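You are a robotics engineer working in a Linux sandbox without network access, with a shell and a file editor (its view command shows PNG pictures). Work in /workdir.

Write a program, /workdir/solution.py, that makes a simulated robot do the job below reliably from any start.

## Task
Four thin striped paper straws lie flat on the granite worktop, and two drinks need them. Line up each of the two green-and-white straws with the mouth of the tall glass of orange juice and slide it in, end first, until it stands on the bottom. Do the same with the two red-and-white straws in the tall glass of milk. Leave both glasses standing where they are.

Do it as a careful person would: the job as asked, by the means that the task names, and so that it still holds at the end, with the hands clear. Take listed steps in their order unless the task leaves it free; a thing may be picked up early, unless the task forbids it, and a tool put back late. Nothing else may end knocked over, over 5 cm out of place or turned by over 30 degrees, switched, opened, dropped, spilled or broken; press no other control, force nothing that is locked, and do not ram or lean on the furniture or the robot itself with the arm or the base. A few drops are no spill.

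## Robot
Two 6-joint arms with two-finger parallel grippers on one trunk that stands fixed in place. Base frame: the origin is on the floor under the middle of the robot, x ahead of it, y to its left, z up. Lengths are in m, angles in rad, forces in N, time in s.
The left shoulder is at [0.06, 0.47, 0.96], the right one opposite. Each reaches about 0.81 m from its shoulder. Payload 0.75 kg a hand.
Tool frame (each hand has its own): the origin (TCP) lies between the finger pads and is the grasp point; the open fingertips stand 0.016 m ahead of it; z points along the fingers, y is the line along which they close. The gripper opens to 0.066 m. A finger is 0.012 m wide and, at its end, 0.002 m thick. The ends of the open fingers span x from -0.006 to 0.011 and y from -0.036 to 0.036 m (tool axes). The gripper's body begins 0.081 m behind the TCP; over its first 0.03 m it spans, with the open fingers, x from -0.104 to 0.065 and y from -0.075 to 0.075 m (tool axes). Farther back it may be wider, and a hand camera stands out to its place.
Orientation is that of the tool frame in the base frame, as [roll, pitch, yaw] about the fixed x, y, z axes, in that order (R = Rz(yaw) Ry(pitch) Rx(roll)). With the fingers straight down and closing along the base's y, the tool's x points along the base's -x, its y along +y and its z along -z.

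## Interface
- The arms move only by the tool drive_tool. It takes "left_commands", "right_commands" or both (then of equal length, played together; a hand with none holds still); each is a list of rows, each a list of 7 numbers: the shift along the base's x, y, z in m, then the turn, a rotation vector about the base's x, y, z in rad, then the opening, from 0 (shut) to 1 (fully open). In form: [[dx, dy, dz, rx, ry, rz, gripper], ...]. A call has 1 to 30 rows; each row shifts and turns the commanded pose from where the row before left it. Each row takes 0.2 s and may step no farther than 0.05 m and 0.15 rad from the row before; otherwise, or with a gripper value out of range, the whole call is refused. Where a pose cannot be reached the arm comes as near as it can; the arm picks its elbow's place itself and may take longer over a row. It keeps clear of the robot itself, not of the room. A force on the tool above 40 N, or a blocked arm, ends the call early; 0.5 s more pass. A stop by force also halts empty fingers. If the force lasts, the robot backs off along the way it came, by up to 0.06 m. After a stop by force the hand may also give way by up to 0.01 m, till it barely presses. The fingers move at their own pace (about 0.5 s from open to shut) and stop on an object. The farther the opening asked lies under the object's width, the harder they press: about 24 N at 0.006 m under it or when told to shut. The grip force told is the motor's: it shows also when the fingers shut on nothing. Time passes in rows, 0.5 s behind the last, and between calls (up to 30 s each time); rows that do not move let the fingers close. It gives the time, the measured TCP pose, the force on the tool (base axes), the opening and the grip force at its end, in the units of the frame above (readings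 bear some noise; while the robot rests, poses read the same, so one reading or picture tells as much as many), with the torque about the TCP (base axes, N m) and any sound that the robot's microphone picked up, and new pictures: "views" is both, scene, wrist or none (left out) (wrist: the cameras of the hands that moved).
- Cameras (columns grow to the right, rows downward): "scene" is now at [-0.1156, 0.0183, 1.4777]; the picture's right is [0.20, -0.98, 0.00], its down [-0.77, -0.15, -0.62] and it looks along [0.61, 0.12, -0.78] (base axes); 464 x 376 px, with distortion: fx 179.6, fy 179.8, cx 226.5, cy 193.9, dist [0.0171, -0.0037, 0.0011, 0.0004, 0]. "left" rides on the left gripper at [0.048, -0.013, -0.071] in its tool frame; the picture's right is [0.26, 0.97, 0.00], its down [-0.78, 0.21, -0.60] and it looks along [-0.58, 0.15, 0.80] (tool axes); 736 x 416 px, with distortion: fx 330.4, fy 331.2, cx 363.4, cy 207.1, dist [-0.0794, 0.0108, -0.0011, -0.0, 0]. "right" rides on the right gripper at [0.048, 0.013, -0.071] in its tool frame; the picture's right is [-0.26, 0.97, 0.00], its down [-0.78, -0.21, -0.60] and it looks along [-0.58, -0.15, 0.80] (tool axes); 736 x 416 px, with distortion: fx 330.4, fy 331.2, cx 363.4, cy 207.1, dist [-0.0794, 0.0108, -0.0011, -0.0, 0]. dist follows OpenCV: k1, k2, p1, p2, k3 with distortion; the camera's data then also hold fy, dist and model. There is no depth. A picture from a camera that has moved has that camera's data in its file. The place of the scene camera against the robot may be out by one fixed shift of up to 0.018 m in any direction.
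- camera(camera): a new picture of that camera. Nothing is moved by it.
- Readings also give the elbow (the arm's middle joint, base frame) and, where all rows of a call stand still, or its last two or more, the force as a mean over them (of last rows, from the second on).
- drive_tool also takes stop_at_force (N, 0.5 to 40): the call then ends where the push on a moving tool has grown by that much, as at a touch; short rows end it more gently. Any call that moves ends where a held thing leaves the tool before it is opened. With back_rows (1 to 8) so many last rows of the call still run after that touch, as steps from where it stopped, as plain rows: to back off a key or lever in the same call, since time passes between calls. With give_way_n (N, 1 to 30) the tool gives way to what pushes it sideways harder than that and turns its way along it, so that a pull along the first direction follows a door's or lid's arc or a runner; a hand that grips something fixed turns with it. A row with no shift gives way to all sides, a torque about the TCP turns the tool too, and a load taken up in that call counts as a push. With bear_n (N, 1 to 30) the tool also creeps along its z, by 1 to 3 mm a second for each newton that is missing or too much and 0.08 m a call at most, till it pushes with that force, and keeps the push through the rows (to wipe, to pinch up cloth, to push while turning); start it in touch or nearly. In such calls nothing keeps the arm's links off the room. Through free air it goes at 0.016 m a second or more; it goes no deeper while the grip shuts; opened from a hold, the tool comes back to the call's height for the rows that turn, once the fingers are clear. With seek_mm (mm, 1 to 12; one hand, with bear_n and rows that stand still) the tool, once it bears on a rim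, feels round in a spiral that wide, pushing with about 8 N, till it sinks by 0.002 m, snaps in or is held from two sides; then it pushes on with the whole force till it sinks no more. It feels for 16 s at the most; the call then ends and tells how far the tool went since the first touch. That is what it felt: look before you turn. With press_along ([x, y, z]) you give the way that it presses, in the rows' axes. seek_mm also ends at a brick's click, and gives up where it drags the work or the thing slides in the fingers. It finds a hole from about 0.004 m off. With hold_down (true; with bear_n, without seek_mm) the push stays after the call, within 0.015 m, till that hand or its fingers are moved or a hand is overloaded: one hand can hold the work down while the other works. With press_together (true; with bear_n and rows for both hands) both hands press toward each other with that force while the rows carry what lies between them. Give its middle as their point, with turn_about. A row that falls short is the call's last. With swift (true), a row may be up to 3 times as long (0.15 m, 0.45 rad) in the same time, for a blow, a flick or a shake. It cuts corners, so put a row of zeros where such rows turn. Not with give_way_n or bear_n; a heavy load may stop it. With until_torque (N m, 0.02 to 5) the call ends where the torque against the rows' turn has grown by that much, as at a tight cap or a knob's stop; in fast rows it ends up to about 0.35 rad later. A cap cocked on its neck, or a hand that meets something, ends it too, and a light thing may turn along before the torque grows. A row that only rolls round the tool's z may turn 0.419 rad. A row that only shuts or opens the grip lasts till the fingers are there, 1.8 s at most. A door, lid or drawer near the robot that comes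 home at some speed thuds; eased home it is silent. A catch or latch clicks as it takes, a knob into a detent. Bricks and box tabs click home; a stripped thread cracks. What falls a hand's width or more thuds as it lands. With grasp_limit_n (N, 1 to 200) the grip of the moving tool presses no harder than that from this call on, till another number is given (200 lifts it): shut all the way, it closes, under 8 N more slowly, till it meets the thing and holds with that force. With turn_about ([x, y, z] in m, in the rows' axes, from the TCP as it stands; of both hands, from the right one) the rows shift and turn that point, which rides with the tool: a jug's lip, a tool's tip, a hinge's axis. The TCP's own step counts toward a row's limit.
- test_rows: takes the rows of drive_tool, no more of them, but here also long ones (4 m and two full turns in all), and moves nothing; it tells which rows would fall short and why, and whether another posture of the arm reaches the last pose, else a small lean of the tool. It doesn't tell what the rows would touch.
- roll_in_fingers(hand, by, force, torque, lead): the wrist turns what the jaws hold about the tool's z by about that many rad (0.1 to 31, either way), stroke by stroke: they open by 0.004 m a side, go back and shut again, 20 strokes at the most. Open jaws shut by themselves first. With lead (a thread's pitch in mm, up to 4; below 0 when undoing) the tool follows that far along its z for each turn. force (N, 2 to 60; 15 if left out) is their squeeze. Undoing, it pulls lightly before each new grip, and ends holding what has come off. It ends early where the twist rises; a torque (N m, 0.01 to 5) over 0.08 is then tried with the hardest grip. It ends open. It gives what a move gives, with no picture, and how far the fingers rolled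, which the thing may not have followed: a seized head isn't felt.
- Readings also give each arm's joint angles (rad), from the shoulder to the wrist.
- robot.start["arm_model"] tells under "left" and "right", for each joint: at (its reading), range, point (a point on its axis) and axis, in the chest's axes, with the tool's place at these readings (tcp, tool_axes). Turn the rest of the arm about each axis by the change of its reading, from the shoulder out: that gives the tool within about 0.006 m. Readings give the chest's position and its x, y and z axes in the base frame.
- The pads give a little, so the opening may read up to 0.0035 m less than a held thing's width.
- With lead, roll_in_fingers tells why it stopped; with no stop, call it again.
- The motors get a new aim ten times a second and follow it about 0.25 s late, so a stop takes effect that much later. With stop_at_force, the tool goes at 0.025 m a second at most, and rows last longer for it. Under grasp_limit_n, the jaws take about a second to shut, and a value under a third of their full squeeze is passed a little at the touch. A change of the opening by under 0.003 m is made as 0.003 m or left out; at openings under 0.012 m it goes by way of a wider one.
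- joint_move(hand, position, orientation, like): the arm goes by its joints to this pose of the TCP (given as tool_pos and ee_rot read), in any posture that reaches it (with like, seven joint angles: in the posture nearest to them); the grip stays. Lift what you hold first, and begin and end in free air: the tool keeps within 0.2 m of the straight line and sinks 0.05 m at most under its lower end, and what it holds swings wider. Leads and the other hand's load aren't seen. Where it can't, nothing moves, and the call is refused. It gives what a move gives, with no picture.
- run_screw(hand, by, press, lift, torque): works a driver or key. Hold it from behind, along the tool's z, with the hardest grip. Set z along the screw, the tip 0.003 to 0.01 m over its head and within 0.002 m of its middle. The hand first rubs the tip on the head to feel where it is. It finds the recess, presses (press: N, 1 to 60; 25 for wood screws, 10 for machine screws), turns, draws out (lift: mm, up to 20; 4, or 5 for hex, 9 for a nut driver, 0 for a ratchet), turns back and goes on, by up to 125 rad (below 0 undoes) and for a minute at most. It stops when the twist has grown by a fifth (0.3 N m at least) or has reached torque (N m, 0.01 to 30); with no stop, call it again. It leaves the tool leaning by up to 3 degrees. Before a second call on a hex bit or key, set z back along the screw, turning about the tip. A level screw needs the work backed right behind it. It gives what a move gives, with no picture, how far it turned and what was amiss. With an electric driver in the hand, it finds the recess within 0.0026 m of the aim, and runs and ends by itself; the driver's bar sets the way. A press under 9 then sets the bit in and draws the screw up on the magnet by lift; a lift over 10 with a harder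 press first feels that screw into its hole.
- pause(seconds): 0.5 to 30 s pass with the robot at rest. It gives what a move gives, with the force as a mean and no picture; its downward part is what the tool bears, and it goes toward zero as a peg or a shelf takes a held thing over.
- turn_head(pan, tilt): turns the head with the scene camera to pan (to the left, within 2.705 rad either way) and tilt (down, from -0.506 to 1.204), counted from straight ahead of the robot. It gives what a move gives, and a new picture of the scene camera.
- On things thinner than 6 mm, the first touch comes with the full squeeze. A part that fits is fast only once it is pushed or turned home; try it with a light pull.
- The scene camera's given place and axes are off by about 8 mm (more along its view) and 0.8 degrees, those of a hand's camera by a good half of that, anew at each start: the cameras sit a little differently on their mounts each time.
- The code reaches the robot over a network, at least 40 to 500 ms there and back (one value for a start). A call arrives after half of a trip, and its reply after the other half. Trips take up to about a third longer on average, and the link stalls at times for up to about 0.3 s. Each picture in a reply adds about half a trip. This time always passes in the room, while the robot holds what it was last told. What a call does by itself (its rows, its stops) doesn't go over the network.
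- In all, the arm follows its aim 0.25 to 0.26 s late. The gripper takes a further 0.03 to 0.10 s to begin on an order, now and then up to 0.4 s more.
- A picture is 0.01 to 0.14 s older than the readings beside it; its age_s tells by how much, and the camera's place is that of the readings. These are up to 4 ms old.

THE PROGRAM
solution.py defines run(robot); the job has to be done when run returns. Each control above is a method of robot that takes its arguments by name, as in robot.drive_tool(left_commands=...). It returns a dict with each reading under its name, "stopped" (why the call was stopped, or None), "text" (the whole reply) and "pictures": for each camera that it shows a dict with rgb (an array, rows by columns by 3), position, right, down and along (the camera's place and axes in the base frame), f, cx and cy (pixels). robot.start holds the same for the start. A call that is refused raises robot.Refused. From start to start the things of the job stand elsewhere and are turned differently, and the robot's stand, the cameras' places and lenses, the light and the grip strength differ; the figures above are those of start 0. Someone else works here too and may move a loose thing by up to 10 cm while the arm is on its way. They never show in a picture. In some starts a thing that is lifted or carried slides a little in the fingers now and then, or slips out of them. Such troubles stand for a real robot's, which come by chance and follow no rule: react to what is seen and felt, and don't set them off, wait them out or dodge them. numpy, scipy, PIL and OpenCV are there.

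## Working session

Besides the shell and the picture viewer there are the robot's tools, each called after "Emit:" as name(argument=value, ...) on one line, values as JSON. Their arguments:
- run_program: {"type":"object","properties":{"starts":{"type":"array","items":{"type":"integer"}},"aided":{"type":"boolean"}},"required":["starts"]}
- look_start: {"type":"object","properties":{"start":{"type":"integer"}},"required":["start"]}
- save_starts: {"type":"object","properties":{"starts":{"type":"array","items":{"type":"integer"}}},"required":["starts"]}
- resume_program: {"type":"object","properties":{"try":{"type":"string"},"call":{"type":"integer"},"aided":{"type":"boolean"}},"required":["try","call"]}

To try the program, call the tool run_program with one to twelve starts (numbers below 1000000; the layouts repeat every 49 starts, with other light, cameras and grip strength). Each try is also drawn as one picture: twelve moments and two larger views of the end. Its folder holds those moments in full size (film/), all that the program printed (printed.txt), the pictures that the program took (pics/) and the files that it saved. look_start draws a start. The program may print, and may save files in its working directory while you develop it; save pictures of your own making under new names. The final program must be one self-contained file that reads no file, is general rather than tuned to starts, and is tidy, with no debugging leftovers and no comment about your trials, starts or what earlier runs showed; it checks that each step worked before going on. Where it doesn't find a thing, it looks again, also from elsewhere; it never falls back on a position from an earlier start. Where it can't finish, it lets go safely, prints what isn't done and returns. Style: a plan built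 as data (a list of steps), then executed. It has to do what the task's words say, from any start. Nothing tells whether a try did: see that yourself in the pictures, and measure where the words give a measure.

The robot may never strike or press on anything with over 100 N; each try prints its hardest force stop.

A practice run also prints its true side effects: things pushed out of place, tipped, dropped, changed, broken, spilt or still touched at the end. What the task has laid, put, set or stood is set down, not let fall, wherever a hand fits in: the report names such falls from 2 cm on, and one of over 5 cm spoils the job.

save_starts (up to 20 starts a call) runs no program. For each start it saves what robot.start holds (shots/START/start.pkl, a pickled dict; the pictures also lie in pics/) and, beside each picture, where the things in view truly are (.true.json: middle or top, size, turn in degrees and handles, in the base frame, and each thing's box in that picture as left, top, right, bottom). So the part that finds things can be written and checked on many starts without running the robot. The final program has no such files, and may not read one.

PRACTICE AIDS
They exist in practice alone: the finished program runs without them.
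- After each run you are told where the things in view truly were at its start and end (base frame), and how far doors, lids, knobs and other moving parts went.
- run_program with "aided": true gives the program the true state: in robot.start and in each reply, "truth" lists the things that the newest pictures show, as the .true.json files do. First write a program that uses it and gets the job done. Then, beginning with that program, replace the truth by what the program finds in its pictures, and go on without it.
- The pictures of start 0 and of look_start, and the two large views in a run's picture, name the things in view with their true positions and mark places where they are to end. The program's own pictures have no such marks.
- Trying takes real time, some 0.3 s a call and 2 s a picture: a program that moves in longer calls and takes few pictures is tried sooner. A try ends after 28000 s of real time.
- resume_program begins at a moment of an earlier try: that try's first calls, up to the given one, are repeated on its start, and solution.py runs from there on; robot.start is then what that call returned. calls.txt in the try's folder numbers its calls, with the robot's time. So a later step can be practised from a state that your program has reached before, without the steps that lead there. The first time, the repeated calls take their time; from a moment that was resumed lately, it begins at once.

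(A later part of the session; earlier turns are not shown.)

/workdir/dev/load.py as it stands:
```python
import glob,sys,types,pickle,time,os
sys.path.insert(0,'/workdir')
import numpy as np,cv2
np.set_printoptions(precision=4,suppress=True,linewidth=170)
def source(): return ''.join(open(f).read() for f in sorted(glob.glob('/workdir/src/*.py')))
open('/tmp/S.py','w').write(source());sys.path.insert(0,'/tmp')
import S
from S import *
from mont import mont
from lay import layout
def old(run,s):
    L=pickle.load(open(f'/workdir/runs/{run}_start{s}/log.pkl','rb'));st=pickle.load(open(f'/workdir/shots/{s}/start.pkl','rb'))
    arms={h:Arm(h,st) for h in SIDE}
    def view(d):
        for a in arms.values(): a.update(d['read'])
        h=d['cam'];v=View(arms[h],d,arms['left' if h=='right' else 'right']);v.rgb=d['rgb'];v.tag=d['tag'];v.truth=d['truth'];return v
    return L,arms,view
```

```bash
cd /workdir && cat src/c_views.py; cat dev/hook.py dev/rp.py dev/closings.py; ls dev runs
```

```text
# ---------------------------------------------------------------- pictures and the map

MAP_CORNER, MAP_SIZE, CELL = np.array([0.15, -0.66]), (520, 900), 0.0015


def camera_pose(picture):
    axes = np.array([picture["right"], picture["down"], picture["along"]], float).T
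    return np.array(picture["position"], float), Rotation.from_matrix(axes).as_matrix()


def map_points(cells, height=TOP):
    """Points of the base frame for map cells (row, column)."""
    flat = MAP_CORNER + CELL * np.asarray(cells, float)
    return np.concatenate([flat, np.full(flat.shape[:-1] + (1,), height)], -1)


def map_lookup(layer, points):
    cells = np.round((points[..., :2] - MAP_CORNER) / CELL).astype(int)
    return layer[np.clip(cells[..., 0], 0, MAP_SIZE[0] - 1), np.clip(cells[..., 1], 0, MAP_SIZE[1] - 1)]


@functools.lru_cache
def map_layer(height):
    """Points of the base frame for all map cells."""
    return np.float32(map_points(np.moveaxis(np.indices(MAP_SIZE), 0, -1), height))


def blur(image, sigma):
    return cv2.GaussianBlur(image, (0, 0), sigma)


def disc(radius):
    return cv2.getStructuringElement(cv2.MORPH_ELLIPSE, (2 * int(radius) + 1,) * 2)


def sample(image, pixels):
    """Values of a picture at pixel positions (..., 2); zero outside it."""
    flat = np.ascontiguousarray(pixels, np.float32).reshape(-1, pixels.shape[-2], 2)
    values = [cv2.remap(image, flat[i:i + 30000], None, cv2.INTER_LINEAR)
              for i in range(0, len(flat), 30000)]
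    return np.concatenate(values).reshape(pixels.shape[:-1])


def roughness(shade, fine, coarse, window):
    """Local median of the detail between two scales, in thousandths."""
    detail = np.abs(blur(shade, fine) - blur(shade, coarse))
    return cv2.medianBlur(np.uint8(np.minimum(detail * 1000, 255)), window)


def peak_offset(grid, i, j):
    """Where between the cells the peak at (i, j) lies."""
    if not (0 < i < grid.shape[0] - 1 and 0 < j < grid.shape[1] - 1):
        return np.zeros(2)
    return np.array([0.5 * (a - c) / (a - 2 * b + c - 1e-9)
                     for a, b, c in (grid[i - 1:i + 2, j], grid[i, j - 1:j + 2])])


class Lens:
    def __init__(self, picture):
        self.focal = np.array([picture["f"], picture.get("fy", picture["f"])])
        self.centre = np.array([picture["cx"], picture["cy"]])
        self.distortion = np.array(picture.get("dist", np.zeros(5)), float)
        self.size = picture["rgb"].shape[1::-1]
        # A coarse grid of unit rays, one for each square of 4 x 4 pixels.
        pixels = np.stack(np.meshgrid(*(np.arange(1.5, size, 4) for size in self.size)), -1)
        flat = cv2.undistortPoints(((pixels - self.centre) / self.focal).reshape(-1, 1, 2),
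                                   np.eye(3), self.distortion).reshape(pixels.shape)
        self.rays = unit(np.concatenate([flat, np.ones_like(flat[..., :1])], -1))

    def pixels(self, points):
        """Pixel positions of points in the camera's frame."""
        depth = np.maximum(points[..., 2], 1e-4)
        x, y = points[..., 0] / depth, points[..., 1] / depth
        k1, k2, p1, p2 = self.distortion[:4].tolist()
        square = np.minimum(x * x + y * y, 4)
        scale = 1 + square * (k1 + k2 * square)
        bent = np.stack([x * scale + 2 * p1 * x * y + p2 * (square + 2 * x * x),
                         y * scale + 2 * p2 * x * y + p1 * (square + 2 * y * y)], -1)
        bent *= self.focal
        bent += self.centre
        return np.clip(bent, -1e4, 1e4)


class Shot:
    """Where a hand's camera stood for a picture, and the grain of the granite that it saw."""

    def __init__(self, arm, picture):
        self.arm = arm
        eye, eye_axes = camera_pose(picture)
        tool_axes = eye_axes @ arm.mount[1].T
        self.read_joints = inverse(arm.hand, eye - tool_axes @ arm.mount[0], tool_axes)
        self.eye, self.axes = arm.camera(self.read_joints)
        self.covered = self.grain = None

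    def rays_to(self, cells):
        return unit((map_points(cells) - self.eye) @ self.axes)

    def hits(self, rays):
        """Where rays meet the worktop, and how that moves with the camera's pose."""
        rays = rays @ self.axes.T
        spans = rays * ((TOP - self.eye[2]) / rays[:, 2:])
        by_shift = np.eye(3)[:2] - (rays[:, :2] / rays[:, 2:])[:, :, None] * UP
        by_turn = np.cross(spans[:, None, :], by_shift)
        return (self.eye + spans)[:, :2], np.concatenate([by_shift, by_turn], -1)


class View:
    """A picture of a hand's camera: its shot, and what each pixel looks like."""

    def __init__(self, arm, picture, other_arm):
        self.shot, self.lens = Shot(arm, picture), arm.lens
        centres, radii = other_arm.balls(other_arm.joints, other_arm.opening)
        towards = (centres - self.eye) @ self.shot.axes
        tangent = np.sqrt(np.maximum((towards ** 2).sum(1) - radii ** 2, 0))
        hidden = arm.finger_mask(arm.opening) | (self.lens.rays @ towards.T > tangent).any(-1)
        self.clear = cv2.resize(np.float32(~hidden), self.lens.size, interpolation=cv2.INTER_LINEAR)

        colour = picture["rgb"].astype(np.float32) + 8
        self.shade = np.log(colour.mean(2))
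        grain, speckle = (roughness(self.shade, *scale) for scale in ((1.0, 4.0, 15), (0.8, 1.6, 7)))
        light = cv2.medianBlur(picture["rgb"].max(2), 11)
        grainy = (grain > 14) & (light > 0.4 * np.percentile(light, 90)) & (self.clear > 0.5)
        grey = np.median(colour[grainy] if grainy.sum() > 500 else colour.reshape(-1, 3), axis=0)
        red, green, blue = np.moveaxis(colour / grey, -1, 0)
        tint = blur(np.abs(np.log(red / blue)), 3.0)
        self.granite = cv2.erode(np.uint8(grainy & (tint < 0.16)), disc(3))
        self.looks = {
            "green": green - np.maximum(red, blue),
            "red": red - green - 2 * np.maximum(green - blue, 0),
            "juice": np.uint8((green > 1.35 * blue) & (red > 1.05 * green) & (red > 0.6)),
            "milk": np.uint8((speckle < 8) & (green > 0.7) & (tint < 0.3)),
            "rim": np.clip(cv2.morphologyEx(self.shade, cv2.MORPH_BLACKHAT, disc(4)), 0, 0.9)}

    @property
    def eye(self):
        return self.shot.eye

    def pixels(self, points):
        eye, axes = (part.astype(points.dtype) for part in (self.eye, self.shot.axes))
        return self.lens.pixels((points - eye) @ axes)

    def sees(self, points):
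        return sample(self.clear, self.pixels(points))

    def without(self, straw, colour):
        """This view with a known straw blanked out."""
        points, rest = along(straw, 100), np.ones_like(self.clear)
        radii = 0.5 + self.lens.focal[0] * STRAW_RADIUS / np.linalg.norm(points - self.eye, axis=1)
        for pixel, radius in zip(self.pixels(points), radii):
            cv2.circle(rest, np.round(pixel).astype(int).tolist(), round(radius), 0.0, -1)
        view = copy.copy(self)
        view.clear, view.looks = self.clear * rest, {colour: self.looks[colour] * rest}
        return view

    def flatten(self):
        """Lay the granite's grain out on the map, as the shot's pose has it."""
        points = map_layer(TOP)
        pixels, spans = self.pixels(points), points - np.float32(self.eye)
        footprint = np.einsum("ijk,ijk->ij", spans, spans) / (self.eye[2] - TOP) / self.lens.focal[0]
        covered = np.float32((sample(self.granite, pixels) > 0) & (footprint < 0.004))
        shade = sample(blur(self.shade, 0.7), pixels) * covered
        fine, coarse = (blur(shade, s) / (blur(covered, s) + 1e-6) for s in (0.8, 5.0))
        self.shot.covered, self.shot.grain = np.uint8(covered), (fine - coarse) * covered


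def match_grain(first, second, reach, half=11):
    """Rays of two shots to the same patches of granite, searched within `reach` cells."""
    whole = cv2.erode(first.covered, np.ones((2 * half - 3,) * 2)) * second.covered
    edge = half + reach
    cells = np.argwhere(whole[edge:-edge:12, edge:-edge:12]) * 12 + edge
    found = []
    for i, j in cells[::len(cells) // 80 + 1]:
        fit = cv2.matchTemplate(second.grain[i - edge:i + edge + 1, j - edge:j + edge + 1],
                                first.grain[i - half:i + half + 1, j - half:j + half + 1],
                                cv2.TM_CCOEFF_NORMED)
        u, v = np.unravel_index(fit.argmax(), fit.shape)
        if fit[u, v] > 0.55 and min(u, v) > 0 and max(u, v) < 2 * reach:
            du, dv = peak_offset(fit, u, v)
            found.append((i, j, i + u + du - reach, j + v + dv - reach))
    if len(found) < 8:
        return None
    found = np.array(found)
    warp, agree = cv2.findHomography(found[:, :2], found[:, 2:], cv2.RANSAC, 1.3)
    if warp is None or agree.sum() < 8:
        return None
    found = found[agree.ravel() > 0]
    return first.rays_to(found[:, :2]), second.rays_to(found[:, 2:])


class Worktop:
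    """Ties the shots together by the granite, which also calibrates the arms."""

    POSE_SPREAD = np.array([0.0012] * 3 + [0.004] * 3)
    LATER_SHOTS = 20

    def __init__(self, arms, views):
        self.arms, self.survey = arms, [view.shot for view in views]
        self.shots = list(self.survey)
        for reach in (40, 8, 3):
            for view in views:
                view.flatten()
            self.ties = self.tie(itertools.combinations(self.survey, 2), reach)
            self.adjust()
        if len({shot for tie in self.ties for shot in tie[:2]}) < 0.7 * len(views):
            raise Trouble("the pictures of the worktop do not fit together")
        for view in views:
            view.flatten()
        total = sum(shot.grain for shot in self.survey)
        bare = np.zeros(MAP_SIZE, np.uint8)
        for shot in self.survey:
            rest = total - shot.grain
            energy = blur(shot.grain ** 2, 3.0) * blur(rest ** 2, 3.0)
            bare |= blur(shot.grain * rest, 3.0) > 0.7 * np.sqrt(energy + 1e-6)
        bare = cv2.morphologyEx(bare, cv2.MORPH_OPEN, disc(0.006 / CELL))
        bare = cv2.morphologyEx(bare, cv2.MORPH_CLOSE, disc(0.012 / CELL))
        # Distance from each cell to what is not bare granite, and to what of that is behind the edge.
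        self.room = cv2.distanceTransform(bare, cv2.DIST_L2, 5) * CELL
        before_edge = 1 - np.maximum.accumulate(bare, axis=0)
        self.to_clutter = cv2.distanceTransform(bare | before_edge, cv2.DIST_L2, 5) * CELL

    @staticmethod
    def tie(pairs, reach):
        matches = [(first, second, match_grain(first, second, reach)) for first, second in pairs]
        return [(first, second, *rays) for first, second, rays in matches if rays]

    def add(self, view):
        view.flatten()
        self.shots = self.survey + (self.shots[len(self.survey):] + [view.shot])[-self.LATER_SHOTS:]
        self.ties = [tie for tie in self.ties if tie[0] in self.shots]
        self.ties += self.tie([(view.shot, known) for known in self.survey], 8)
        view.shot.covered = view.shot.grain = None
        self.adjust()

    def adjust(self):
        """Least squares for all camera poses and both arms' errors."""
        poses = 6 * len(self.shots)
        slot = {shot: np.arange(6 * i, 6 * i + 6) for i, shot in enumerate(self.shots)}
        slot.update({arm: poses + np.arange(15 * i, 15 * i + 15) for i, arm in enumerate(self.arms)})
        for _ in range(4):
            normal, gradient = np.zeros((poses + 30,) * 2), np.zeros(poses + 30)

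            def include(owners, slope, miss):
                index = np.concatenate([slot[owner] for owner in owners])
                normal[np.ix_(index, index)] += slope.T @ slope
                gradient[index] += slope.T @ miss

            for arm in self.arms:
                include([arm], np.diag(1 / arm.ERROR_SPREAD), arm.errors / arm.ERROR_SPREAD)
                own = [shot for shot in self.shots if shot.arm is arm]
                misses = np.array([self.pose_misses(arm, own, arm.errors + step)
                                   for step in np.vstack([np.zeros(15), 1e-5 * np.eye(15)])])
                for i, shot in enumerate(own):
                    slope = np.c_[np.eye(6), (misses[1:, i] - misses[0, i]).T / 1e-5]
                    include([shot, arm], slope / self.POSE_SPREAD[:, None],
                            misses[0, i] / self.POSE_SPREAD)
            for first, second, rays, other_rays in self.ties:
                (spots, slope), (others, other_slope) = first.hits(rays), second.hits(other_rays)
                miss = spots - others
                weight = 1 / (0.001 * (1 + (miss ** 2).sum(1, keepdims=True) / 0.001 ** 2) ** 0.25)
                slope = np.concatenate([slope, -other_slope], -1) * weight[:, :, None]
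                include([first, second], slope.reshape(-1, 12), (miss * weight).ravel())

            step = -np.linalg.solve(normal, gradient)
            for arm in self.arms:
                arm.errors = arm.errors + step[slot[arm]]
            for shot in self.shots:
                shot.eye = shot.eye + step[slot[shot][:3]]
                shot.axes = turn(step[slot[shot][3:]]) @ shot.axes

    @staticmethod
    def pose_misses(arm, shots, errors):
        eyes, axes = arm.camera(np.array([shot.read_joints for shot in shots]), errors)
        return np.c_[np.array([shot.eye for shot in shots]) - eyes,
                     turn_between(axes, np.array([shot.axes for shot in shots]))]


# ======== development hook ========
import pickle as _pk, traceback as _tb, time as _tm
_LOG=open('dev.txt','w');_EV=[];_ST={'t':0,'truth':None,'n':0}
def _w(*a):
    with np.printoptions(precision=4,suppress=True,linewidth=250): print('%6.1f'%_ST['t'],*a,file=_LOG,flush=True)
class _Robot:
    def __init__(s,r): s._r=r;s.start=r.start;s.Refused=r.Refused;s.keep('start',{},r.start)
    def keep(s,name,kw,rep):
        d={k:v for k,v in rep.items() if k!='pictures'};d['pictures']={c:{k:v for k,v in p.items() if k!='rgb'} for c,p in (rep.get('pictures') or {}).items()}
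        _EV.append((name,kw,d));_ST['t']=rep.get('t',_ST['t']);_ST['n']=len(_EV)-1
        if rep.get('truth'): _ST['truth']=rep['truth']
        tx=rep.get('text','')
        extra=[l for l in tx.split('\n') if not l.startswith(('t:','left','right','chest','head'))]
        if name=='drive_tool' and (rep.get('stopped') or extra): _w('   REPLY',rep.get('stopped'),extra)
    def __getattr__(s,name):
        f=getattr(s._r,name)
        def g(**kw):
            rep=f(**kw);s.keep(name,kw,rep);return rep
        return g
def _wrap(owner,name,after=None,before=None):
    f=owner[name] if isinstance(owner,dict) else getattr(owner,name)
    def g(*a,**k):
        if before: before(*a,**k)
        r=f(*a,**k)
        if after: after(r,*a,**k)
        return r
    if isinstance(owner,dict): owner[name]=g
    else: setattr(owner,name,g)
def _sent(r,job,arm,poses,*a,**k):
    p,R=arm.pose()
    _w('   #%d'%_ST['n'],arm.hand[0],'p',p,'lag',((arm.read[0]-arm.sent[0])*1e3).round(1),np.degrees(turn_between(arm.sent[1],arm.read[1])).round(1),'F %.0f'%arm.upward_force,'op %.1f/%.1f/%.1f'%(arm.asked_opening*1e3,arm.opening*1e3,arm.squeeze),'' if arm.load is None else 'foot %s'%(p+R@arm.load[1]).round(4),'q',arm.joints.round(2))
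_wrap(Job,'send',_sent)
def _nudged(r,job,arm,p,R):
    pt=GRIP if arm.load is None else arm.load[1];n,A=arm.pose();_w('        miss',((n+A@pt-p-R@pt)*1e3).round(1),np.degrees(turn_between(R,A)).round(1))
_wrap(Job,'nudge',_nudged)
def _pic(v,job,arm):
    wt=job.scene.worktop;e,A=arm.camera(v.shot.read_joints)
    _w('   #%d PIC'%_ST['n'],arm.hand,'ties',wt and sum(t[0] is v.shot for t in wt.ties),'off',((v.eye-e)*1e3).round(1),np.degrees(turn_between(A,v.shot.axes)).round(2));v.n=_ST['n'];_LAST[:]=[v];_CALLS.append(('pic',_vs([v]),(),{},None))
    if wt:
        for t in _ST['truth'] or []:
            if t['name']=='paper straw' and (t['centre'][2]>.905): _w('        TRUE',t)
_wrap(Job,'picture',_pic)
for _n in [n for n in vars(Job) if n in 'survey pick_up pinch lay_down line_up enter slide_down let_go check_standing withdraw recover look_at park feel_down look_around inspect_glass give_up close_on_straw'.split()]:
    _wrap(Job,_n,(lambda n:lambda r,*a,**k:r is not None and n=='feel_down' and _w('  touch at',r))(_n),(lambda n:lambda job,*a,**k:_w(n.upper(),[x for x in a if isinstance(x,(str,int))]))(_n))
_wrap(Job,'survey',lambda r,job:_w(job.scene.glasses,job.scene.lying,[(np.degrees(a.errors[:6]).round(1),(a.errors[6:9]*1e3).round(1)) for a in job.arms]))
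_CALLS=[];_LAST=[]
def _vs(views): return [(v.n,v.shot.arm.hand,v.eye,v.shot.axes,v.shot.arm.errors) for v in views]
def _rec(n):
    def after(r,views,*a,**k):
        _CALLS.append((n,_vs(views),a,k,r));_w('  ',n,[v.n for v in views],a[0],'->',None if r is None else np.array(r).round(4).tolist())
    return after
for _n in ('find_glass','find_held','find_standing','find_lying'): _wrap(globals(),_n,_rec(_n))
_wrap(Job,'sight_straw',lambda r,job,g,p,R,s:(_w('   sight',((r[2]-s)*1e3).round(1).tolist(),'shift',((r[0]-p)*1e3).round(1)),_CALLS.append(('sight',_vs(_LAST),(job.load_colour,s),{},r[2]))))
_wrap(Scene,'best_grasp',lambda g,*a,**k:_w('   grasp',g and (g.arm.hand,round(g.cost,2),g.pose[0],g.pose[1][:,2],g.load.round(4).tolist())))
_wrap(Job,'line_up',lambda r,job,*a:_w('   way cost',job.way.cost,'feet',(job.way.feet-job.scene.glasses[DRINKS[a[0]]]).round(4).tolist(),'leans',job.way.leans.round(2).tolist(),'pointing',job.way.pointing))
_run=run;_print=print
def print(*a,**k):
    if 'file' not in k: _w('PRINT',*a)
    _print(*a,**k)
def run(robot):
    try: _run(_Robot(robot))
    except Exception: _w(_tb.format_exc());raise
    finally: _w('END cpu',_tm.process_time(),__import__('resource').getrusage(0)[:3]);_pk.dump((_EV,_CALLS),open('log.pkl','wb'))
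"""replay helper: views of a run by dev call number"""
from load import *
import json
from PIL import Image
class Run:
    def __init__(s,name):
        s.d='/workdir/runs/'+name;s.EV,s.CALLS=pickle.load(open(s.d+'/log.pkl','rb'))
        files=[f for f in sorted(glob.glob(s.d+'/pics/*.png'),key=lambda f:int(os.path.basename(f).split('_')[0])) if not os.path.basename(f).startswith('000')]
        cams=[i for i,e in enumerate(s.EV) if i and e[2].get('pictures')]
        s.file=dict(zip(cams,files))
        st=dict(s.EV[0][2]);st['pictures']={c:dict(p,rgb=np.array(Image.open(s.d+'/pics/000_%s.png'%c).convert('RGB'))) for c,p in st['pictures'].items()}
        s.start=st;s.arms={h:Arm(h,st) for h in SIDE}
        s.poses={}
        for c in s.CALLS:
            for n,h,e,A,err in c[1]: s.poses.setdefault(n,(h,e,A,err))
    def rgb(s,n): return np.array(Image.open(s.file[n]).convert('RGB'))
    def reading(s,n):
        return next(s.EV[i][2] for i in range(n,-1,-1) if 'left_tool_pos' in s.EV[i][2])
    def view(s,n,pose=None):
        h=list(s.EV[n][2]['pictures'])[0];p=dict(s.EV[n][2]['pictures'][h],rgb=s.rgb(n))
        for a in s.arms.values():
            a.update(s.reading(n))
            near=[k for k in s.poses if s.poses[k][0]==a.hand]
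            if near: a.errors=s.poses[min(near,key=lambda k:abs(k-n))][3]
        s.arms[h].load=np.zeros((2,3)) if s.arms[h].opening<.007 else None
        v=View(s.arms[h],p,s.arms['left' if h=='right' else 'right']);v.rgb=p['rgb'];v.n=n
        if pose is None and n in s.poses: pose=s.poses[n]
        if pose is not None: v.shot.eye,v.shot.axes=pose[1:3]
        return v
    def call(s,name,n):
        c=next(c for c in s.CALLS if c[0]==name and c[1][-1][0]==n)
        return [s.view(x[0],x[1:]) for x in c[1]],c[2],c[3],c[4]
def draw(v,things,scale=1):
    im=cv2.resize(v.rgb,None,fx=scale,fy=scale,interpolation=cv2.INTER_CUBIC)
    for pts,col in things:
        for p in v.pixels(np.asarray(pts)): cv2.circle(im,tuple(np.int32((p+.5)*scale)),2,col,-1)
    return im
def save(ims,name='/tmp/o.png',cols=2):
    ims=list(ims)
    while len(ims)%cols and len(ims)>1: ims.append(ims[0]*0)
    Image.fromarray(np.vstack([np.hstack(ims[i:i+cols]) for i in range(0,len(ims),cols)])).save(name)
import re,sys,glob
for f in sorted(glob.glob('/workdir/runs/%s_start%s/dev.txt'%(sys.argv[1],sys.argv[2] if len(sys.argv)>2 else '*'))):
    L=open(f).read().split('\n');print(f.split('/')[-2])
    for i,l in enumerate(L):
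        if 'CLOSE_ON_STRAW' in l:
            t=[x for x in L[i-4:i] if 'touch at' in x];out=[];z=None;last=None;end=''
            for m in L[i+1:]:
                if 'PRINT' in m: end=m.split(':',1)[1][:40]
                if ' #' not in m and 'miss' not in m or 'PRINT' in m: break
                r=re.search(r'#(\d+) (\w) p \[(.*?)\].*F (\S+) op ([\d.]+)/([\d.]+)/([\d.]+)',m)
                if r and float(r[5])<10:
                    if z and float(r[3].split()[2])>float(z[2])+.003 and '^' not in out: out.append('^')
                    out.append(('%s:'%r[5] if r[5]!=last else '')+'%s/%s'%(r[6],r[7]));z=z or (r[1],r[2],r[3].split()[2],r[4]);last=r[5]
            print('  ',' '.join(z),'T%.1f'%(1e3*float(t[-1].split()[-1])) if t else '',' '.join(out),end)
dev:
closings.py
ed.py
explib.py
feels.py
feels2.py
grip.py
hook.py
kin.py
load.py
replay.py
rp.py
slam0.py
squeeze.py
t1.py
t10.py
t11.py
t12.py
t13.py
t2.py
t20.py
t21.py
t22.py
t23.py
t3.py
t4.py
t5.py
t6.py
t7.py
t8.py
t9.py

runs:
004_start0
005_start0
006_start0
007_start0
008_start0
009_start0
010_start1
010_start15
010_start21
010_start27
010_start42
010_start8
011_start0
011_start18
011_start5
012_start18
013_start5
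014_start5
015_start5
016_start5
017_start5
018_start5
019_start5
020_start5
021_start5
022_start5
023_start0
023_start1
023_start18
023_start21
023_start22
023_start27
023_start28
023_start31
023_start40
023_start44
023_start5
023_start8
024_start1
024_start21
024_start22
024_start28
024_start31
024_start40
024_start5
024_start8
```

```bash
cd /workdir/dev && python closings.py 024; python closings.py 023 | head -70; cat explib.py grip.py
```

```text
024_start1
   43 l 0.9125 3 T-2.9 5.6:5.4/2.1 ^ 5.4/2.9 5.4/2.5 
   98 l 0.9151 0 T-0.9 5.6:6.1/0.1 5.5:6.1/0.9 5.4:6.1/0.3 6.5/0.3 5.4/2.9 ^ 5.4/2.0 5.4/2.4 
024_start21
   45 r 0.917 5 T1.2 5.6:5.9/2.6 ^ 5.4/0.2 5.4/0.0 5.4/0.0 5.4/0.4  the straw did not come up with the fing
   71 r 0.9169 5 T0.6 5.6:7.0/1.4 5.5:6.5/1.8 5.4:5.9/1.7 ^ 5.4/0.1 5.4/0.7 5.4/0.1 
   126 l 0.9142 -3 T-0.8 5.6:5.7/0.0 5.5:5.4/1.7 ^ 5.4/1.7 5.4/1.8 
   179 r 0.9167 0 T0.4 5.6:6.2/0.7 5.5:5.7/0.0 5.4:5.9/0.1 5.4/0.0 6.2/0.2 6.2/0.3 5.9/0.6 5.7/0.0 5.3:5.7/1.1 ^ 5.4/0.1 5.4/0.1 5.4/0.1 5.4/0.3  the straw did not come up with the fing
   218 r 0.9145 9 T-1.1 5.6:5.9/2.6 ^ 5.4/0.7 5.4/1.3 
   268 r 0.9169 7 T0.7 5.6:5.9/2.9 ^ 5.4/0.8 5.4/1.0 
024_start22
   40 l 0.9159 6 T-0.1 5.6:5.9/1.9 ^ 5.7/1.2 5.7/1.2 
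   89 l 0.9146 4 T-1.5 5.6:5.7/1.9 ^ 5.7/1.5 5.7/1.4 
   140 l 0.915 7 T-1.0 5.6:5.9/0.9 5.5:5.5/0.3 5.4:5.3/1.2 ^ 5.3/1.6 5.3/1.5 
   193 r 0.9164 -0 T2.0 5.6:5.3/0.9 5.5:5.5/1.1 ^ 4.9/0.0 4.9/0.0 4.9/0.1 4.9/0.1  the straw did not come up with the fing
   219 r 0.9161 3 T1.9 5.6:5.7/1.0 ^ 5.7/1.3 5.7/1.8 
024_start28
   40 l 0.9161 0 T-0.2 5.6:5.9/0.1 5.5:5.9/0.1 5.4:5.9/0.1 5.9/0.2 6.2/0.1 6.2/0.0 6.2/0.1 5.5/2.2 ^ 5.5/2.2 5.5/2.4 
   106 l 0.9163 8 T1.2 5.6:5.5/1.6 ^ 5.5/1.6 5.5/1.1 
   153 r 0.9149 7 T-1.0 5.6:5.9/0.2 5.5:5.5/0.2 5.4:5.5/1.1 ^ 5.5/1.1 5.5/1.4 
   205 r 0.9181 4 T4.3 5.6:5.5/0.0 5.5:5.5/1.5 ^ 5.5/1.7 5.5/1.8 
024_start31
   40 l 0.9155 1 T-0.4 5.6:5.9/1.6 ^ 5.9/0.5 5.9/1.1 5.6/0.9 
   95 l 0.9166 6 T1.5 5.6:5.3/1.7 ^ 5.3/1.6 5.3/1.7 
   145 r 0.9149 10 T-1.0 5.6:6.3/2.5 5.5:5.6/4.5 
   170 r 0.915 3 T-1.3 5.6:6.3/0.1 5.5:4.6/0.4 5.4:5.6/0.1 4.6/0.4 5.3/0.3 6.3/0.3 4.9/0.1 5.6/0.2 5.3:5.3/0.6 6.6/1.3 5.3/0.2 4.6/0.3 4.9/2.3 ^ 4.2/0.2 4.2/0.1 4.2/0.0 4.2/0.1  the straw did not come up with the fing
   220 r 0.9149 2 T-1.2 5.6:5.6/0.8 5.5:5.6/0.3 5.4:5.3/2.6 ^ 5.3/2.0 5.3/2.1 
   278 r 0.9153 7 T-0.8 5.6:6.3/1.0 5.5:4.9/0.5 5.4:5.6/0.0 5.3/0.4 6.3/0.1 4.6/0.0 4.6/0.1 5.6/0.4 5.3:4.9/0.2 5.6/0.3 4.9/0.1 5.9/0.6 6.3/0.3 4.9/1.3 ^ 4.6/0.0 4.6/0.1 4.6/0.0 4.6/0.0  the straw did not come up with the fing
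   329 r 0.9153 -1 T-1.0 5.6:4.9/0.6 5.5:5.6/0.3 5.4:4.9/1.9 ^ 4.6/0.1 4.6/0.0 4.6/0.0 4.6/0.1  the straw did not come up with the fing
   355 r 0.9149 -0 T1.5 5.6:5.3/1.3 ^ 5.3/0.0 5.3/0.0 5.3/0.1 5.3/0.0  the straw did not come up with the fing
   381 r 0.9154 -2 T-0.8 5.6:5.6/0.1 5.5:5.3/0.6 5.4:6.3/0.1 4.6/0.0 4.9/0.0 5.9/1.4 ^ 5.6/0.0 5.6/0.0 5.6/0.1 5.6/0.1  the straw did not come up with the fing
   412 r 0.9147 1 T1.0 5.6:5.9/2.1 ^ 5.3/0.1 5.3/0.1 5.3/0.1 5.3/0.1  the straw did not come up with the fing
   439 r 0.9153 8 T-0.5 5.6:5.3/1.7 ^ 4.9/0.0 4.9/0.1 4.9/0.1 4.9/0.2  the straw did not come up with the fing
   465 r 0.9151 1 T1.5 5.6:5.6/1.7 ^ 5.3/0.1 5.3/0.1 5.3/0.0 5.3/0.0  the straw did not come up with the fing
   498 r 0.9147 8 T-1.5 5.6:6.6/0.7 5.5:4.9/0.0 5.4:5.6/0.2 4.6/0.2 4.6/0.0 6.3/0.7 5.9/0.5 4.9/0.0 5.3:5.3/0.2 5.9/0.1 5.3/0.3 5.9/0.1 5.3/0.2 5.6/0.2 5.2:4.6/0.1 4.2/0.1 5.9/0.2 5.6/0.2  the fingers missed the straw
   560 r 0.9145 1 T1.0 5.6:6.3/0.1 5.5:6.3/0.4 5.4:4.6/0.1 5.3/0.1 4.6/0.3 4.9/0.1 5.9/0.1 5.6/0.1 5.3:5.3/0.1 4.6/0.0 5.3/0.0 ^ 6.3/0.0 4.2/0.1 4.6/0.0 5.2:5.3/0.1 4.6/0.0 4.9/0.1 5.9/0.0  the fingers missed the straw
   619 r 0.9147 4 T-1.5 5.6:6.6/0.8 5.5:4.6/0.1 5.4:5.3/0.8 6.3/0.5 4.9/0.7 5.3/0.1 5.9/0.7 5.6/0.2 5.3:5.3/0.4 6.3/0.7 5.9/1.0 ^ 5.6/0.0 5.6/0.0 5.6/0.1 5.6/0.0  the straw did not come up with the fing
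024_start40
   40 l 0.9133 5 T-2.2 5.6:6.3/0.1 5.5:5.9/0.0 5.4:5.6/0.5 4.6/0.1 6.3/0.0 5.9/0.1 5.3/1.2 ^ 5.0/0.0 5.0/0.0 5.0/0.0 5.0/0.0  the straw did not come up with the fing
   73 l 0.9137 7 T-1.8 5.6:6.6/1.5 5.5:5.6/0.0 5.4:5.3/2.6 ^ 5.3/2.6 5.3/1.9 
   127 l 0.9148 2 T-0.8 5.6:5.9/0.1 5.5:5.9/0.0 5.4:6.3/0.8 4.6/1.0 ^ 4.6/0.1 4.6/0.1 4.6/0.0 4.6/0.1  the straw did not come up with the fing
   156 l 0.9148 1 T0.8 5.6:5.6/0.1 5.5:6.3/0.0 5.4:5.9/0.1 5.6/0.6 6.3/0.1 5.9/0.1 5.3/0.2 5.9/0.0 5.3:5.3/0.0 5.6/0.1 4.6/0.1 4.3/0.5 4.3/0.0 5.9/0.1 5.2:5.0/0.0 4.6/0.3 5.0/0.1 4.6/0.1  the fingers missed the straw
   206 l 0.9147 1 T-0.8 5.6:5.0/0.1 5.5:5.9/0.1 5.4:5.6/0.0 5.3/0.2 4.6/0.0 5.0/0.2 5.9/0.1 5.6/0.1 5.3:5.3/0.1 4.6/0.0 5.3/0.0 4.6/0.1 5.0/0.1 6.3/0.0 5.2:4.3/0.1 5.0/0.1 5.9/0.0 5.6/0.1  the fingers missed the straw
   261 l 0.9148 5 T1.0 5.6:4.6/0.1 5.5:5.0/0.0 5.4:5.6/0.0 5.0/0.4 5.6/0.0 5.0/0.1 5.3/0.1 6.3/0.0 5.3:4.3/0.0 4.6/0.0 5.0/0.2 5.3/0.1 5.9/0.1 5.6/0.1 5.2:5.0/0.1 5.6/0.0 4.6/0.1 4.6/0.1  the fingers missed the straw
   314 l 0.9147 2 T-0.4 5.6:5.3/1.1 ^ 5.0/0.0 5.0/0.1 5.0/0.1 5.0/0.0  the straw did not come up with the fing
   337 l 0.9153 1 T1.1 5.6:5.9/0.1 5.5:5.0/0.0 5.4:5.0/0.2 5.6/0.0 5.9/0.0 5.3/0.2 5.6/0.0 5.9/0.1 5.3:4.6/0.0 4.3/0.2 5.9/0.0 5.0/0.0 5.0/0.0 4.6/0.1 5.2:4.3/0.0 5.9/0.0 4.6/0.0 5.6/0.1  the fingers missed the straw
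   390 l 0.9149 6 T-0.7 5.6:6.3/0.4 5.5:4.6/0.2 5.4:6.3/0.3 5.0/0.4 5.6/0.0 5.3/0.0 4.6/0.0 5.0/0.5 5.3:6.3/0.2 4.6/0.1 5.0/0.6 6.3/0.4 4.6/0.6 5.6/0.4 5.2:5.3/0.7 4.6/0.9 5.0/0.9 5.9/0.0  the fingers missed the straw
   441 r 0.9152 3 T-0.7 5.6:5.9/0.1 5.5:5.6/0.1 5.4:5.6/0.2 5.3/1.8 ^ 5.3/1.8 5.3/1.6 
   491 r 0.9182 4 T1.9 5.6:5.6/1.8 ^ 5.6/1.5 5.6/1.3 
   548 l 0.9149 6 T1.1 5.6:6.3/1.8 5.5:5.0/0.7 5.4:5.6/0.8 5.0/0.0 4.6/0.1 5.9/0.0 4.3/0.0 5.3/0.0 5.3:5.0/0.1 4.3/0.1 5.0/0.1 4.3/0.1 5.0/0.1 5.0/0.0 5.2:4.3/0.0 5.0/0.0 4.3/0.1 5.3/0.0  the fingers missed the straw
   616 l 0.9151 4 T0.9 5.6:5.3/0.0 5.5:6.3/0.1 5.4:5.9/0.1 5.9/0.0 5.3/0.0 5.9/0.1 5.3/0.0 6.3/0.0 5.3:5.9/0.1 5.6/0.1 4.6/0.0 5.0/0.0 5.0/0.1 5.3/0.0 5.2:5.9/0.0 5.0/0.1 5.6/0.1 5.0/0.1  the fingers missed the straw
   672 l 0.9146 5 T-0.5 5.6:6.3/2.0 5.5:5.9/2.8 ^ 5.0/0.0 5.0/0.1 5.0/0.1 5.0/0.2  the straw did not come up with the fing
   703 l 0.9147 2 T0.8 5.6:5.0/0.1 5.5:5.0/0.0 5.4:5.3/0.0 6.3/0.0 5.6/0.0 4.6/0.1 5.9/0.1 4.6/0.0 5.3:4.6/0.1 4.3/0.0 4.3/0.8 5.9/0.0 5.0/0.0 5.0/0.2 5.2:5.9/0.1 4.6/0.0 4.3/0.1 5.6/0.1  the fingers missed the straw
   759 l 0.9147 4 T-0.8 5.6:6.6/1.0 5.5:6.3/0.1 5.4:4.6/0.1 6.3/0.5 6.3/0.5 5.0/1.0 ^ 5.0/0.0 5.0/0.1 5.0/0.2 5.0/0.2  the straw did not come up with the fing
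   797 l 0.9151 8 T1.1 5.6:5.0/0.6 5.5:5.3/0.3 5.4:5.6/0.0 6.3/0.0 4.6/0.0 5.3/0.1 5.3/0.1 5.0/0.0 5.3:4.3/0.0 5.0/0.0 5.9/0.1 5.9/0.0 4.3/0.1 5.3/0.0 5.2:4.6/0.1 5.6/0.0 5.6/0.1 5.3/0.0  the fingers missed the straw
024_start5
   43 l 0.9133 3 T-2.7 5.6:6.1/1.3 5.5:7.1/2.5 5.4:5.4/0.6 7.1/4.2 5.4/1.3 ^ 5.4/1.3 5.4/1.4 
   102 l 0.9149 5 T-1.2 5.6:5.4/2.6 ^ 5.4/2.5 5.4/2.0 
   150 r 0.9151 4 T-0.6 5.6:6.5/0.1 5.5:6.1/0.0 5.4:6.1/0.1 5.1/0.1 5.1/0.1 5.8/0.0 5.4/0.1 5.4/0.2 5.3:4.8/0.0 4.8/0.9 6.1/0.1 4.8/0.1 5.4/0.1 5.8/0.2 5.2:4.8/0.4 5.8/0.0 4.8/1.2 ^ 4.8/1.6 4.8/1.0 
   232 r 0.9177 4 T1.3 5.6:6.8/1.2 5.5:5.4/2.0 ^ 5.4/1.4 5.4/1.4 
024_start8
   39 l 0.9169 1 T0.8 5.6:5.8/1.2 ^ 5.8/1.0 5.8/0.6 
   99 l 0.9158 7 T0.1 5.6:6.2/2.4 5.5:5.4/0.0 5.4:5.4/1.2 ^ 5.4/0.7 5.4/1.2 
   151 r 0.9163 3 T0.2 5.6:6.4/0.1 5.5:5.0/0.0 5.4:5.6/0.0 5.1/0.1 6.4/0.7 4.6/0.1 5.4/0.2 4.6/0.3 5.3:5.1/0.1 6.2/0.1 4.5/0.6 5.1/0.6 6.4/0.6 5.0/0.5 5.2:5.6/0.0 4.8/0.1 5.1/0.1 4.5/0.5  the fingers missed the straw
   203 r 0.9163 6 T0.3 5.6:5.6/0.1 5.5:6.2/2.2 5.4:6.1/0.0 6.1/0.5 6.6/2.3 5.1/1.1 ^ 4.8/0.0 4.8/0.0 4.8/0.1 4.8/0.1  the straw did not come up with the fing
   236 r 0.9164 0 T1.5 5.6:6.1/0.4 5.5:6.2/0.0 5.4:6.1/0.1 6.1/0.5 5.8/0.9 5.6/0.1 6.4/1.0 5.0/0.7 5.3:5.3/0.7 6.2/1.0 4.6/0.8 5.1/0.6 5.6/0.2 5.3/0.5 5.2:6.1/0.4 5.4/0.7 5.0/0.0 5.4/0.0  the fingers missed the straw
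   288 r 0.9162 4 T0.0 5.6:6.1/0.5 5.5:6.2/0.7 5.4:7.4/3.2 6.2/0.1 4.6/0.5 5.1/0.8 6.2/0.5 7.0/3.1 5.3:5.8/0.6 5.4/0.9 5.0/0.3 6.1/1.8 6.1/0.4 5.6/0.7 5.2:4.6/0.0 5.9/0.6 5.8/0.8 5.4/0.1  the fingers missed the straw
   342 r 0.9164 -2 T1.8 5.6:5.4/0.9 5.5:4.5/0.3 5.4:6.6/0.9 6.7/2.7 5.8/0.1 6.4/0.9 6.6/2.1 5.6/0.5 5.3:5.9/1.2 ^ 5.6/0.1 5.6/0.0 5.6/0.1 5.6/0.1  the straw did not come up with the fing
   380 r 0.9166 3 T0.8 5.6:6.7/2.3 5.5:5.1/1.0 ^ 4.8/0.1 4.8/0.1 4.8/0.1 4.8/0.0  the straw did not come up with the fing
   403 r 0.919 -4 T4.7 5.6:6.4/0.2 5.5:5.1/1.2 ^ 5.1/1.2 5.0/0.1 
   465 r 0.9195 1 T4.2 5.6:5.4/0.4 5.5:6.2/0.1 5.4:5.8/0.0 4.6/0.1 5.3/0.2 4.6/1.3 ^ 4.6/0.8 4.6/0.9 
   534 r 0.9164 -2 T1.8 5.6:6.6/0.1 5.5:6.2/1.4 5.4:6.4/0.2 5.0/0.1 5.4/0.5 4.6/0.5 4.8/0.1 5.1/0.7 5.3:6.1/1.1 5.6/0.7 5.0/0.9 5.9/0.4 5.4/0.0 4.5/0.1 5.2:4.6/0.2 5.0/0.1 5.6/0.0 5.1/0.3  the fingers missed the straw
   586 r 0.9167 7 T0.6 5.6:6.1/0.3 5.5:5.8/0.0 5.4:5.6/0.9 4.6/1.2 ^ 4.6/0.6 4.5/0.0 
   651 r 0.917 1 T0.9 5.6:5.3/0.2 5.5:4.6/0.1 5.4:5.4/0.1 6.6/0.9 4.8/0.0 5.3/0.2 4.8/1.2 ^ 4.6/0.3 4.6/0.3 4.6/0.6 4.6/0.2 
023_start0
import numpy as np, pickle, cv2
from scipy.spatial.transform import Rotation as Rot
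np.set_printoptions(precision=4,suppress=True,linewidth=160)
def rx(a): return Rot.from_rotvec([a,0,0]).as_matrix()
def ry(a): return Rot.from_rotvec([0,a,0]).as_matrix()
def rz(a): return Rot.from_rotvec([0,0,a]).as_matrix()
SH={'left':np.array([.06,.47,.96]),'right':np.array([.06,-.47,.96])}
SG={'left':-1,'right':1}
def fk(h,q):
    R=rz(q[0])@ry(q[1]);p=SH[h]+R@[.0595,0,.3]
    R=R@ry(q[2]);p=p+R@[0,0,.3]
    R=R@rz(q[3])@ry(q[4])@rz(q[5]);return p+R[:,2]*.2,R
def ik(h,p,R):
    w=p-.2*R[:,2]-SH[h];a=np.arctan2(w[1],w[0]);r=np.hypot(w[0],w[1]);d=np.linalg.norm(w)
    L1=np.hypot(.0595,.3);o=np.arctan2(.0595,.3)
    c=(d*d-L1*L1-.09)/(2*L1*.3)
    if abs(c)>1: return []
    e=np.arccos(c);q1=np.arctan2(r,w[2])-np.arctan2(.3*np.sin(e),L1+.3*np.cos(e))-o;q2=e+o
    M=(rz(a)@ry(q1+q2)).T@R
    b=np.arccos(np.clip(M[2,2],-1,1));q3=np.arctan2(M[1,2],M[0,2]);q5=np.arctan2(M[2,1],-M[2,0])
    wr=lambda x:(x+np.pi)%(2*np.pi)-np.pi
    out=[np.array([a,q1,q2,q3,b,q5]),np.array([a,q1,q2,wr(q3+np.pi),-b,wr(q5+np.pi)])]
    return [q for q in out if abs(q[3])<3.0 and abs(q[5])<3.0 and 0<q[4]<2.17 and q[1]<1.2]
class A:
    def __init__(s,robot):
        s.r=robot;s.last=robot.start;s.cmd={h:s.pose(h) for h in SH};s.g={h:1. for h in SH};s.log=[]
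    def pose(s,h): return np.array(s.last[h+'_tool_pos']),Rot.from_euler('xyz',s.last[h+'_ee_rot']).as_matrix()
    def q(s,h):
        j=s.last[h+'_joint angles'];k=SG[h];return np.array([k*j[0],j[1],j[3],k*j[4],j[5],k*j[6]])
    def path(s,h,poses,g=None,**kw):
        if g is not None: s.g[h]=g
        rows=[];p,R=s.cmd[h]
        for p2,R2 in poses:
            rows.append([*map(float,p2-p),*map(float,Rot.from_matrix(R2@R.T).as_rotvec()),float(s.g[h])]);p,R=p2,R2
        s.cmd[h]=(p,R)
        for i in range(0,len(rows),30):
            s.last=s.r.drive_tool(**{h+'_commands':rows[i:i+30]},**kw)
        return s.last
    def line(s,h,p2,R2=None,g=None,step=.04,hold=0,**kw):
        p,R=s.cmd[h];p2=np.array(p2,float)
        if R2 is None: R2=R
        v=Rot.from_matrix(R2@R.T).as_rotvec();n=int(max(np.linalg.norm(p2-p)/step,np.linalg.norm(v)/.13))+1
        return s.path(h,[(p+(p2-p)*k/n,Rot.from_rotvec(v*k/n).as_matrix()@R) for k in range(1,n+1)]+[(p2,R2)]*hold,g,**kw)
    def joints(s,h,p2,R2,g=None,pick=None,**kw):
        qn=s.q(h);q0=min(ik(h,*s.cmd[h]) or [qn],key=lambda q:np.abs(q-qn).sum());c=ik(h,np.array(p2,float),R2)
        q1=min(c,key=pick or (lambda q:np.abs(q-q0).sum()))
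        n=1
        while True:
            P=[fk(h,q0+(q1-q0)*k/n) for k in range(n+1)]
            if all(np.linalg.norm(a[0]-b[0])<.04 and Rot.from_matrix(a[1]@b[1].T).magnitude()<.13 for a,b in zip(P,P[1:])): break
            n+=1
        r=s.path(h,P[1:],g,**kw);print('  q want',q1,'got',s.q(h));return r
    def rep(s,h,tag=''):
        p,R=s.pose(h);pc,Rc=s.cmd[h]
        print(tag,h,'t %.1f'%s.last['t'],'p',p,'err mm',((p-pc)*1e3).round(1),'deg',np.degrees(Rot.from_matrix(R@Rc.T).as_rotvec()).round(1),'F',s.last[h+'_contact_force'],'op',s.last[h+'_opening'],s.last[h+'_grasp_force'],s.last['stopped'])
    def shot(s,c,tag=''):
        r=s.r.camera(camera=c);d=dict(r['pictures'][c]);d['cam']=c;d['tag']=tag;d['truth']=r.get('truth')
        d['read']={k:v for k,v in s.last.items() if k not in('pictures',)};d['keys']=list(r.keys());s.log.append(d);return d
    def save(s): pickle.dump(s.log,open('log.pkl','wb'))
DOWN=np.diag([-1.,1,-1])
import pickle,sys,numpy as np
for d in sys.argv[1:]:
    EV,_=pickle.load(open(d+'/log.pkl','rb'));print(d);last={}
    for i,(n,kw,r) in enumerate(EV):
        if n!='drive_tool': continue
        h=[k for k in kw if k.endswith('commands')][0].split('_')[0];g=kw[h+'_commands'][-1][-1]
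        if g==0 and last.get(h)!=0: print('\n ',i,h,np.round(r[h+'_tool_pos'][:2],2),end=': ')
        if g==0: print('%.1f/%.0f'%(r[h+'_opening']*1e3,r[h+'_grasp_force']),end=' ')
        last[h]=g
    print()Traceback (most recent call last):
  File "/workdir/dev/closings.py", line 14, in <module>
    print('  ',' '.join(z),'T%.1f'%(1e3*float(t[-1].split()[-1])) if t else '',' '.join(out),end)
               ~~~~~~~~^^^
TypeError: can only join an iterable
```

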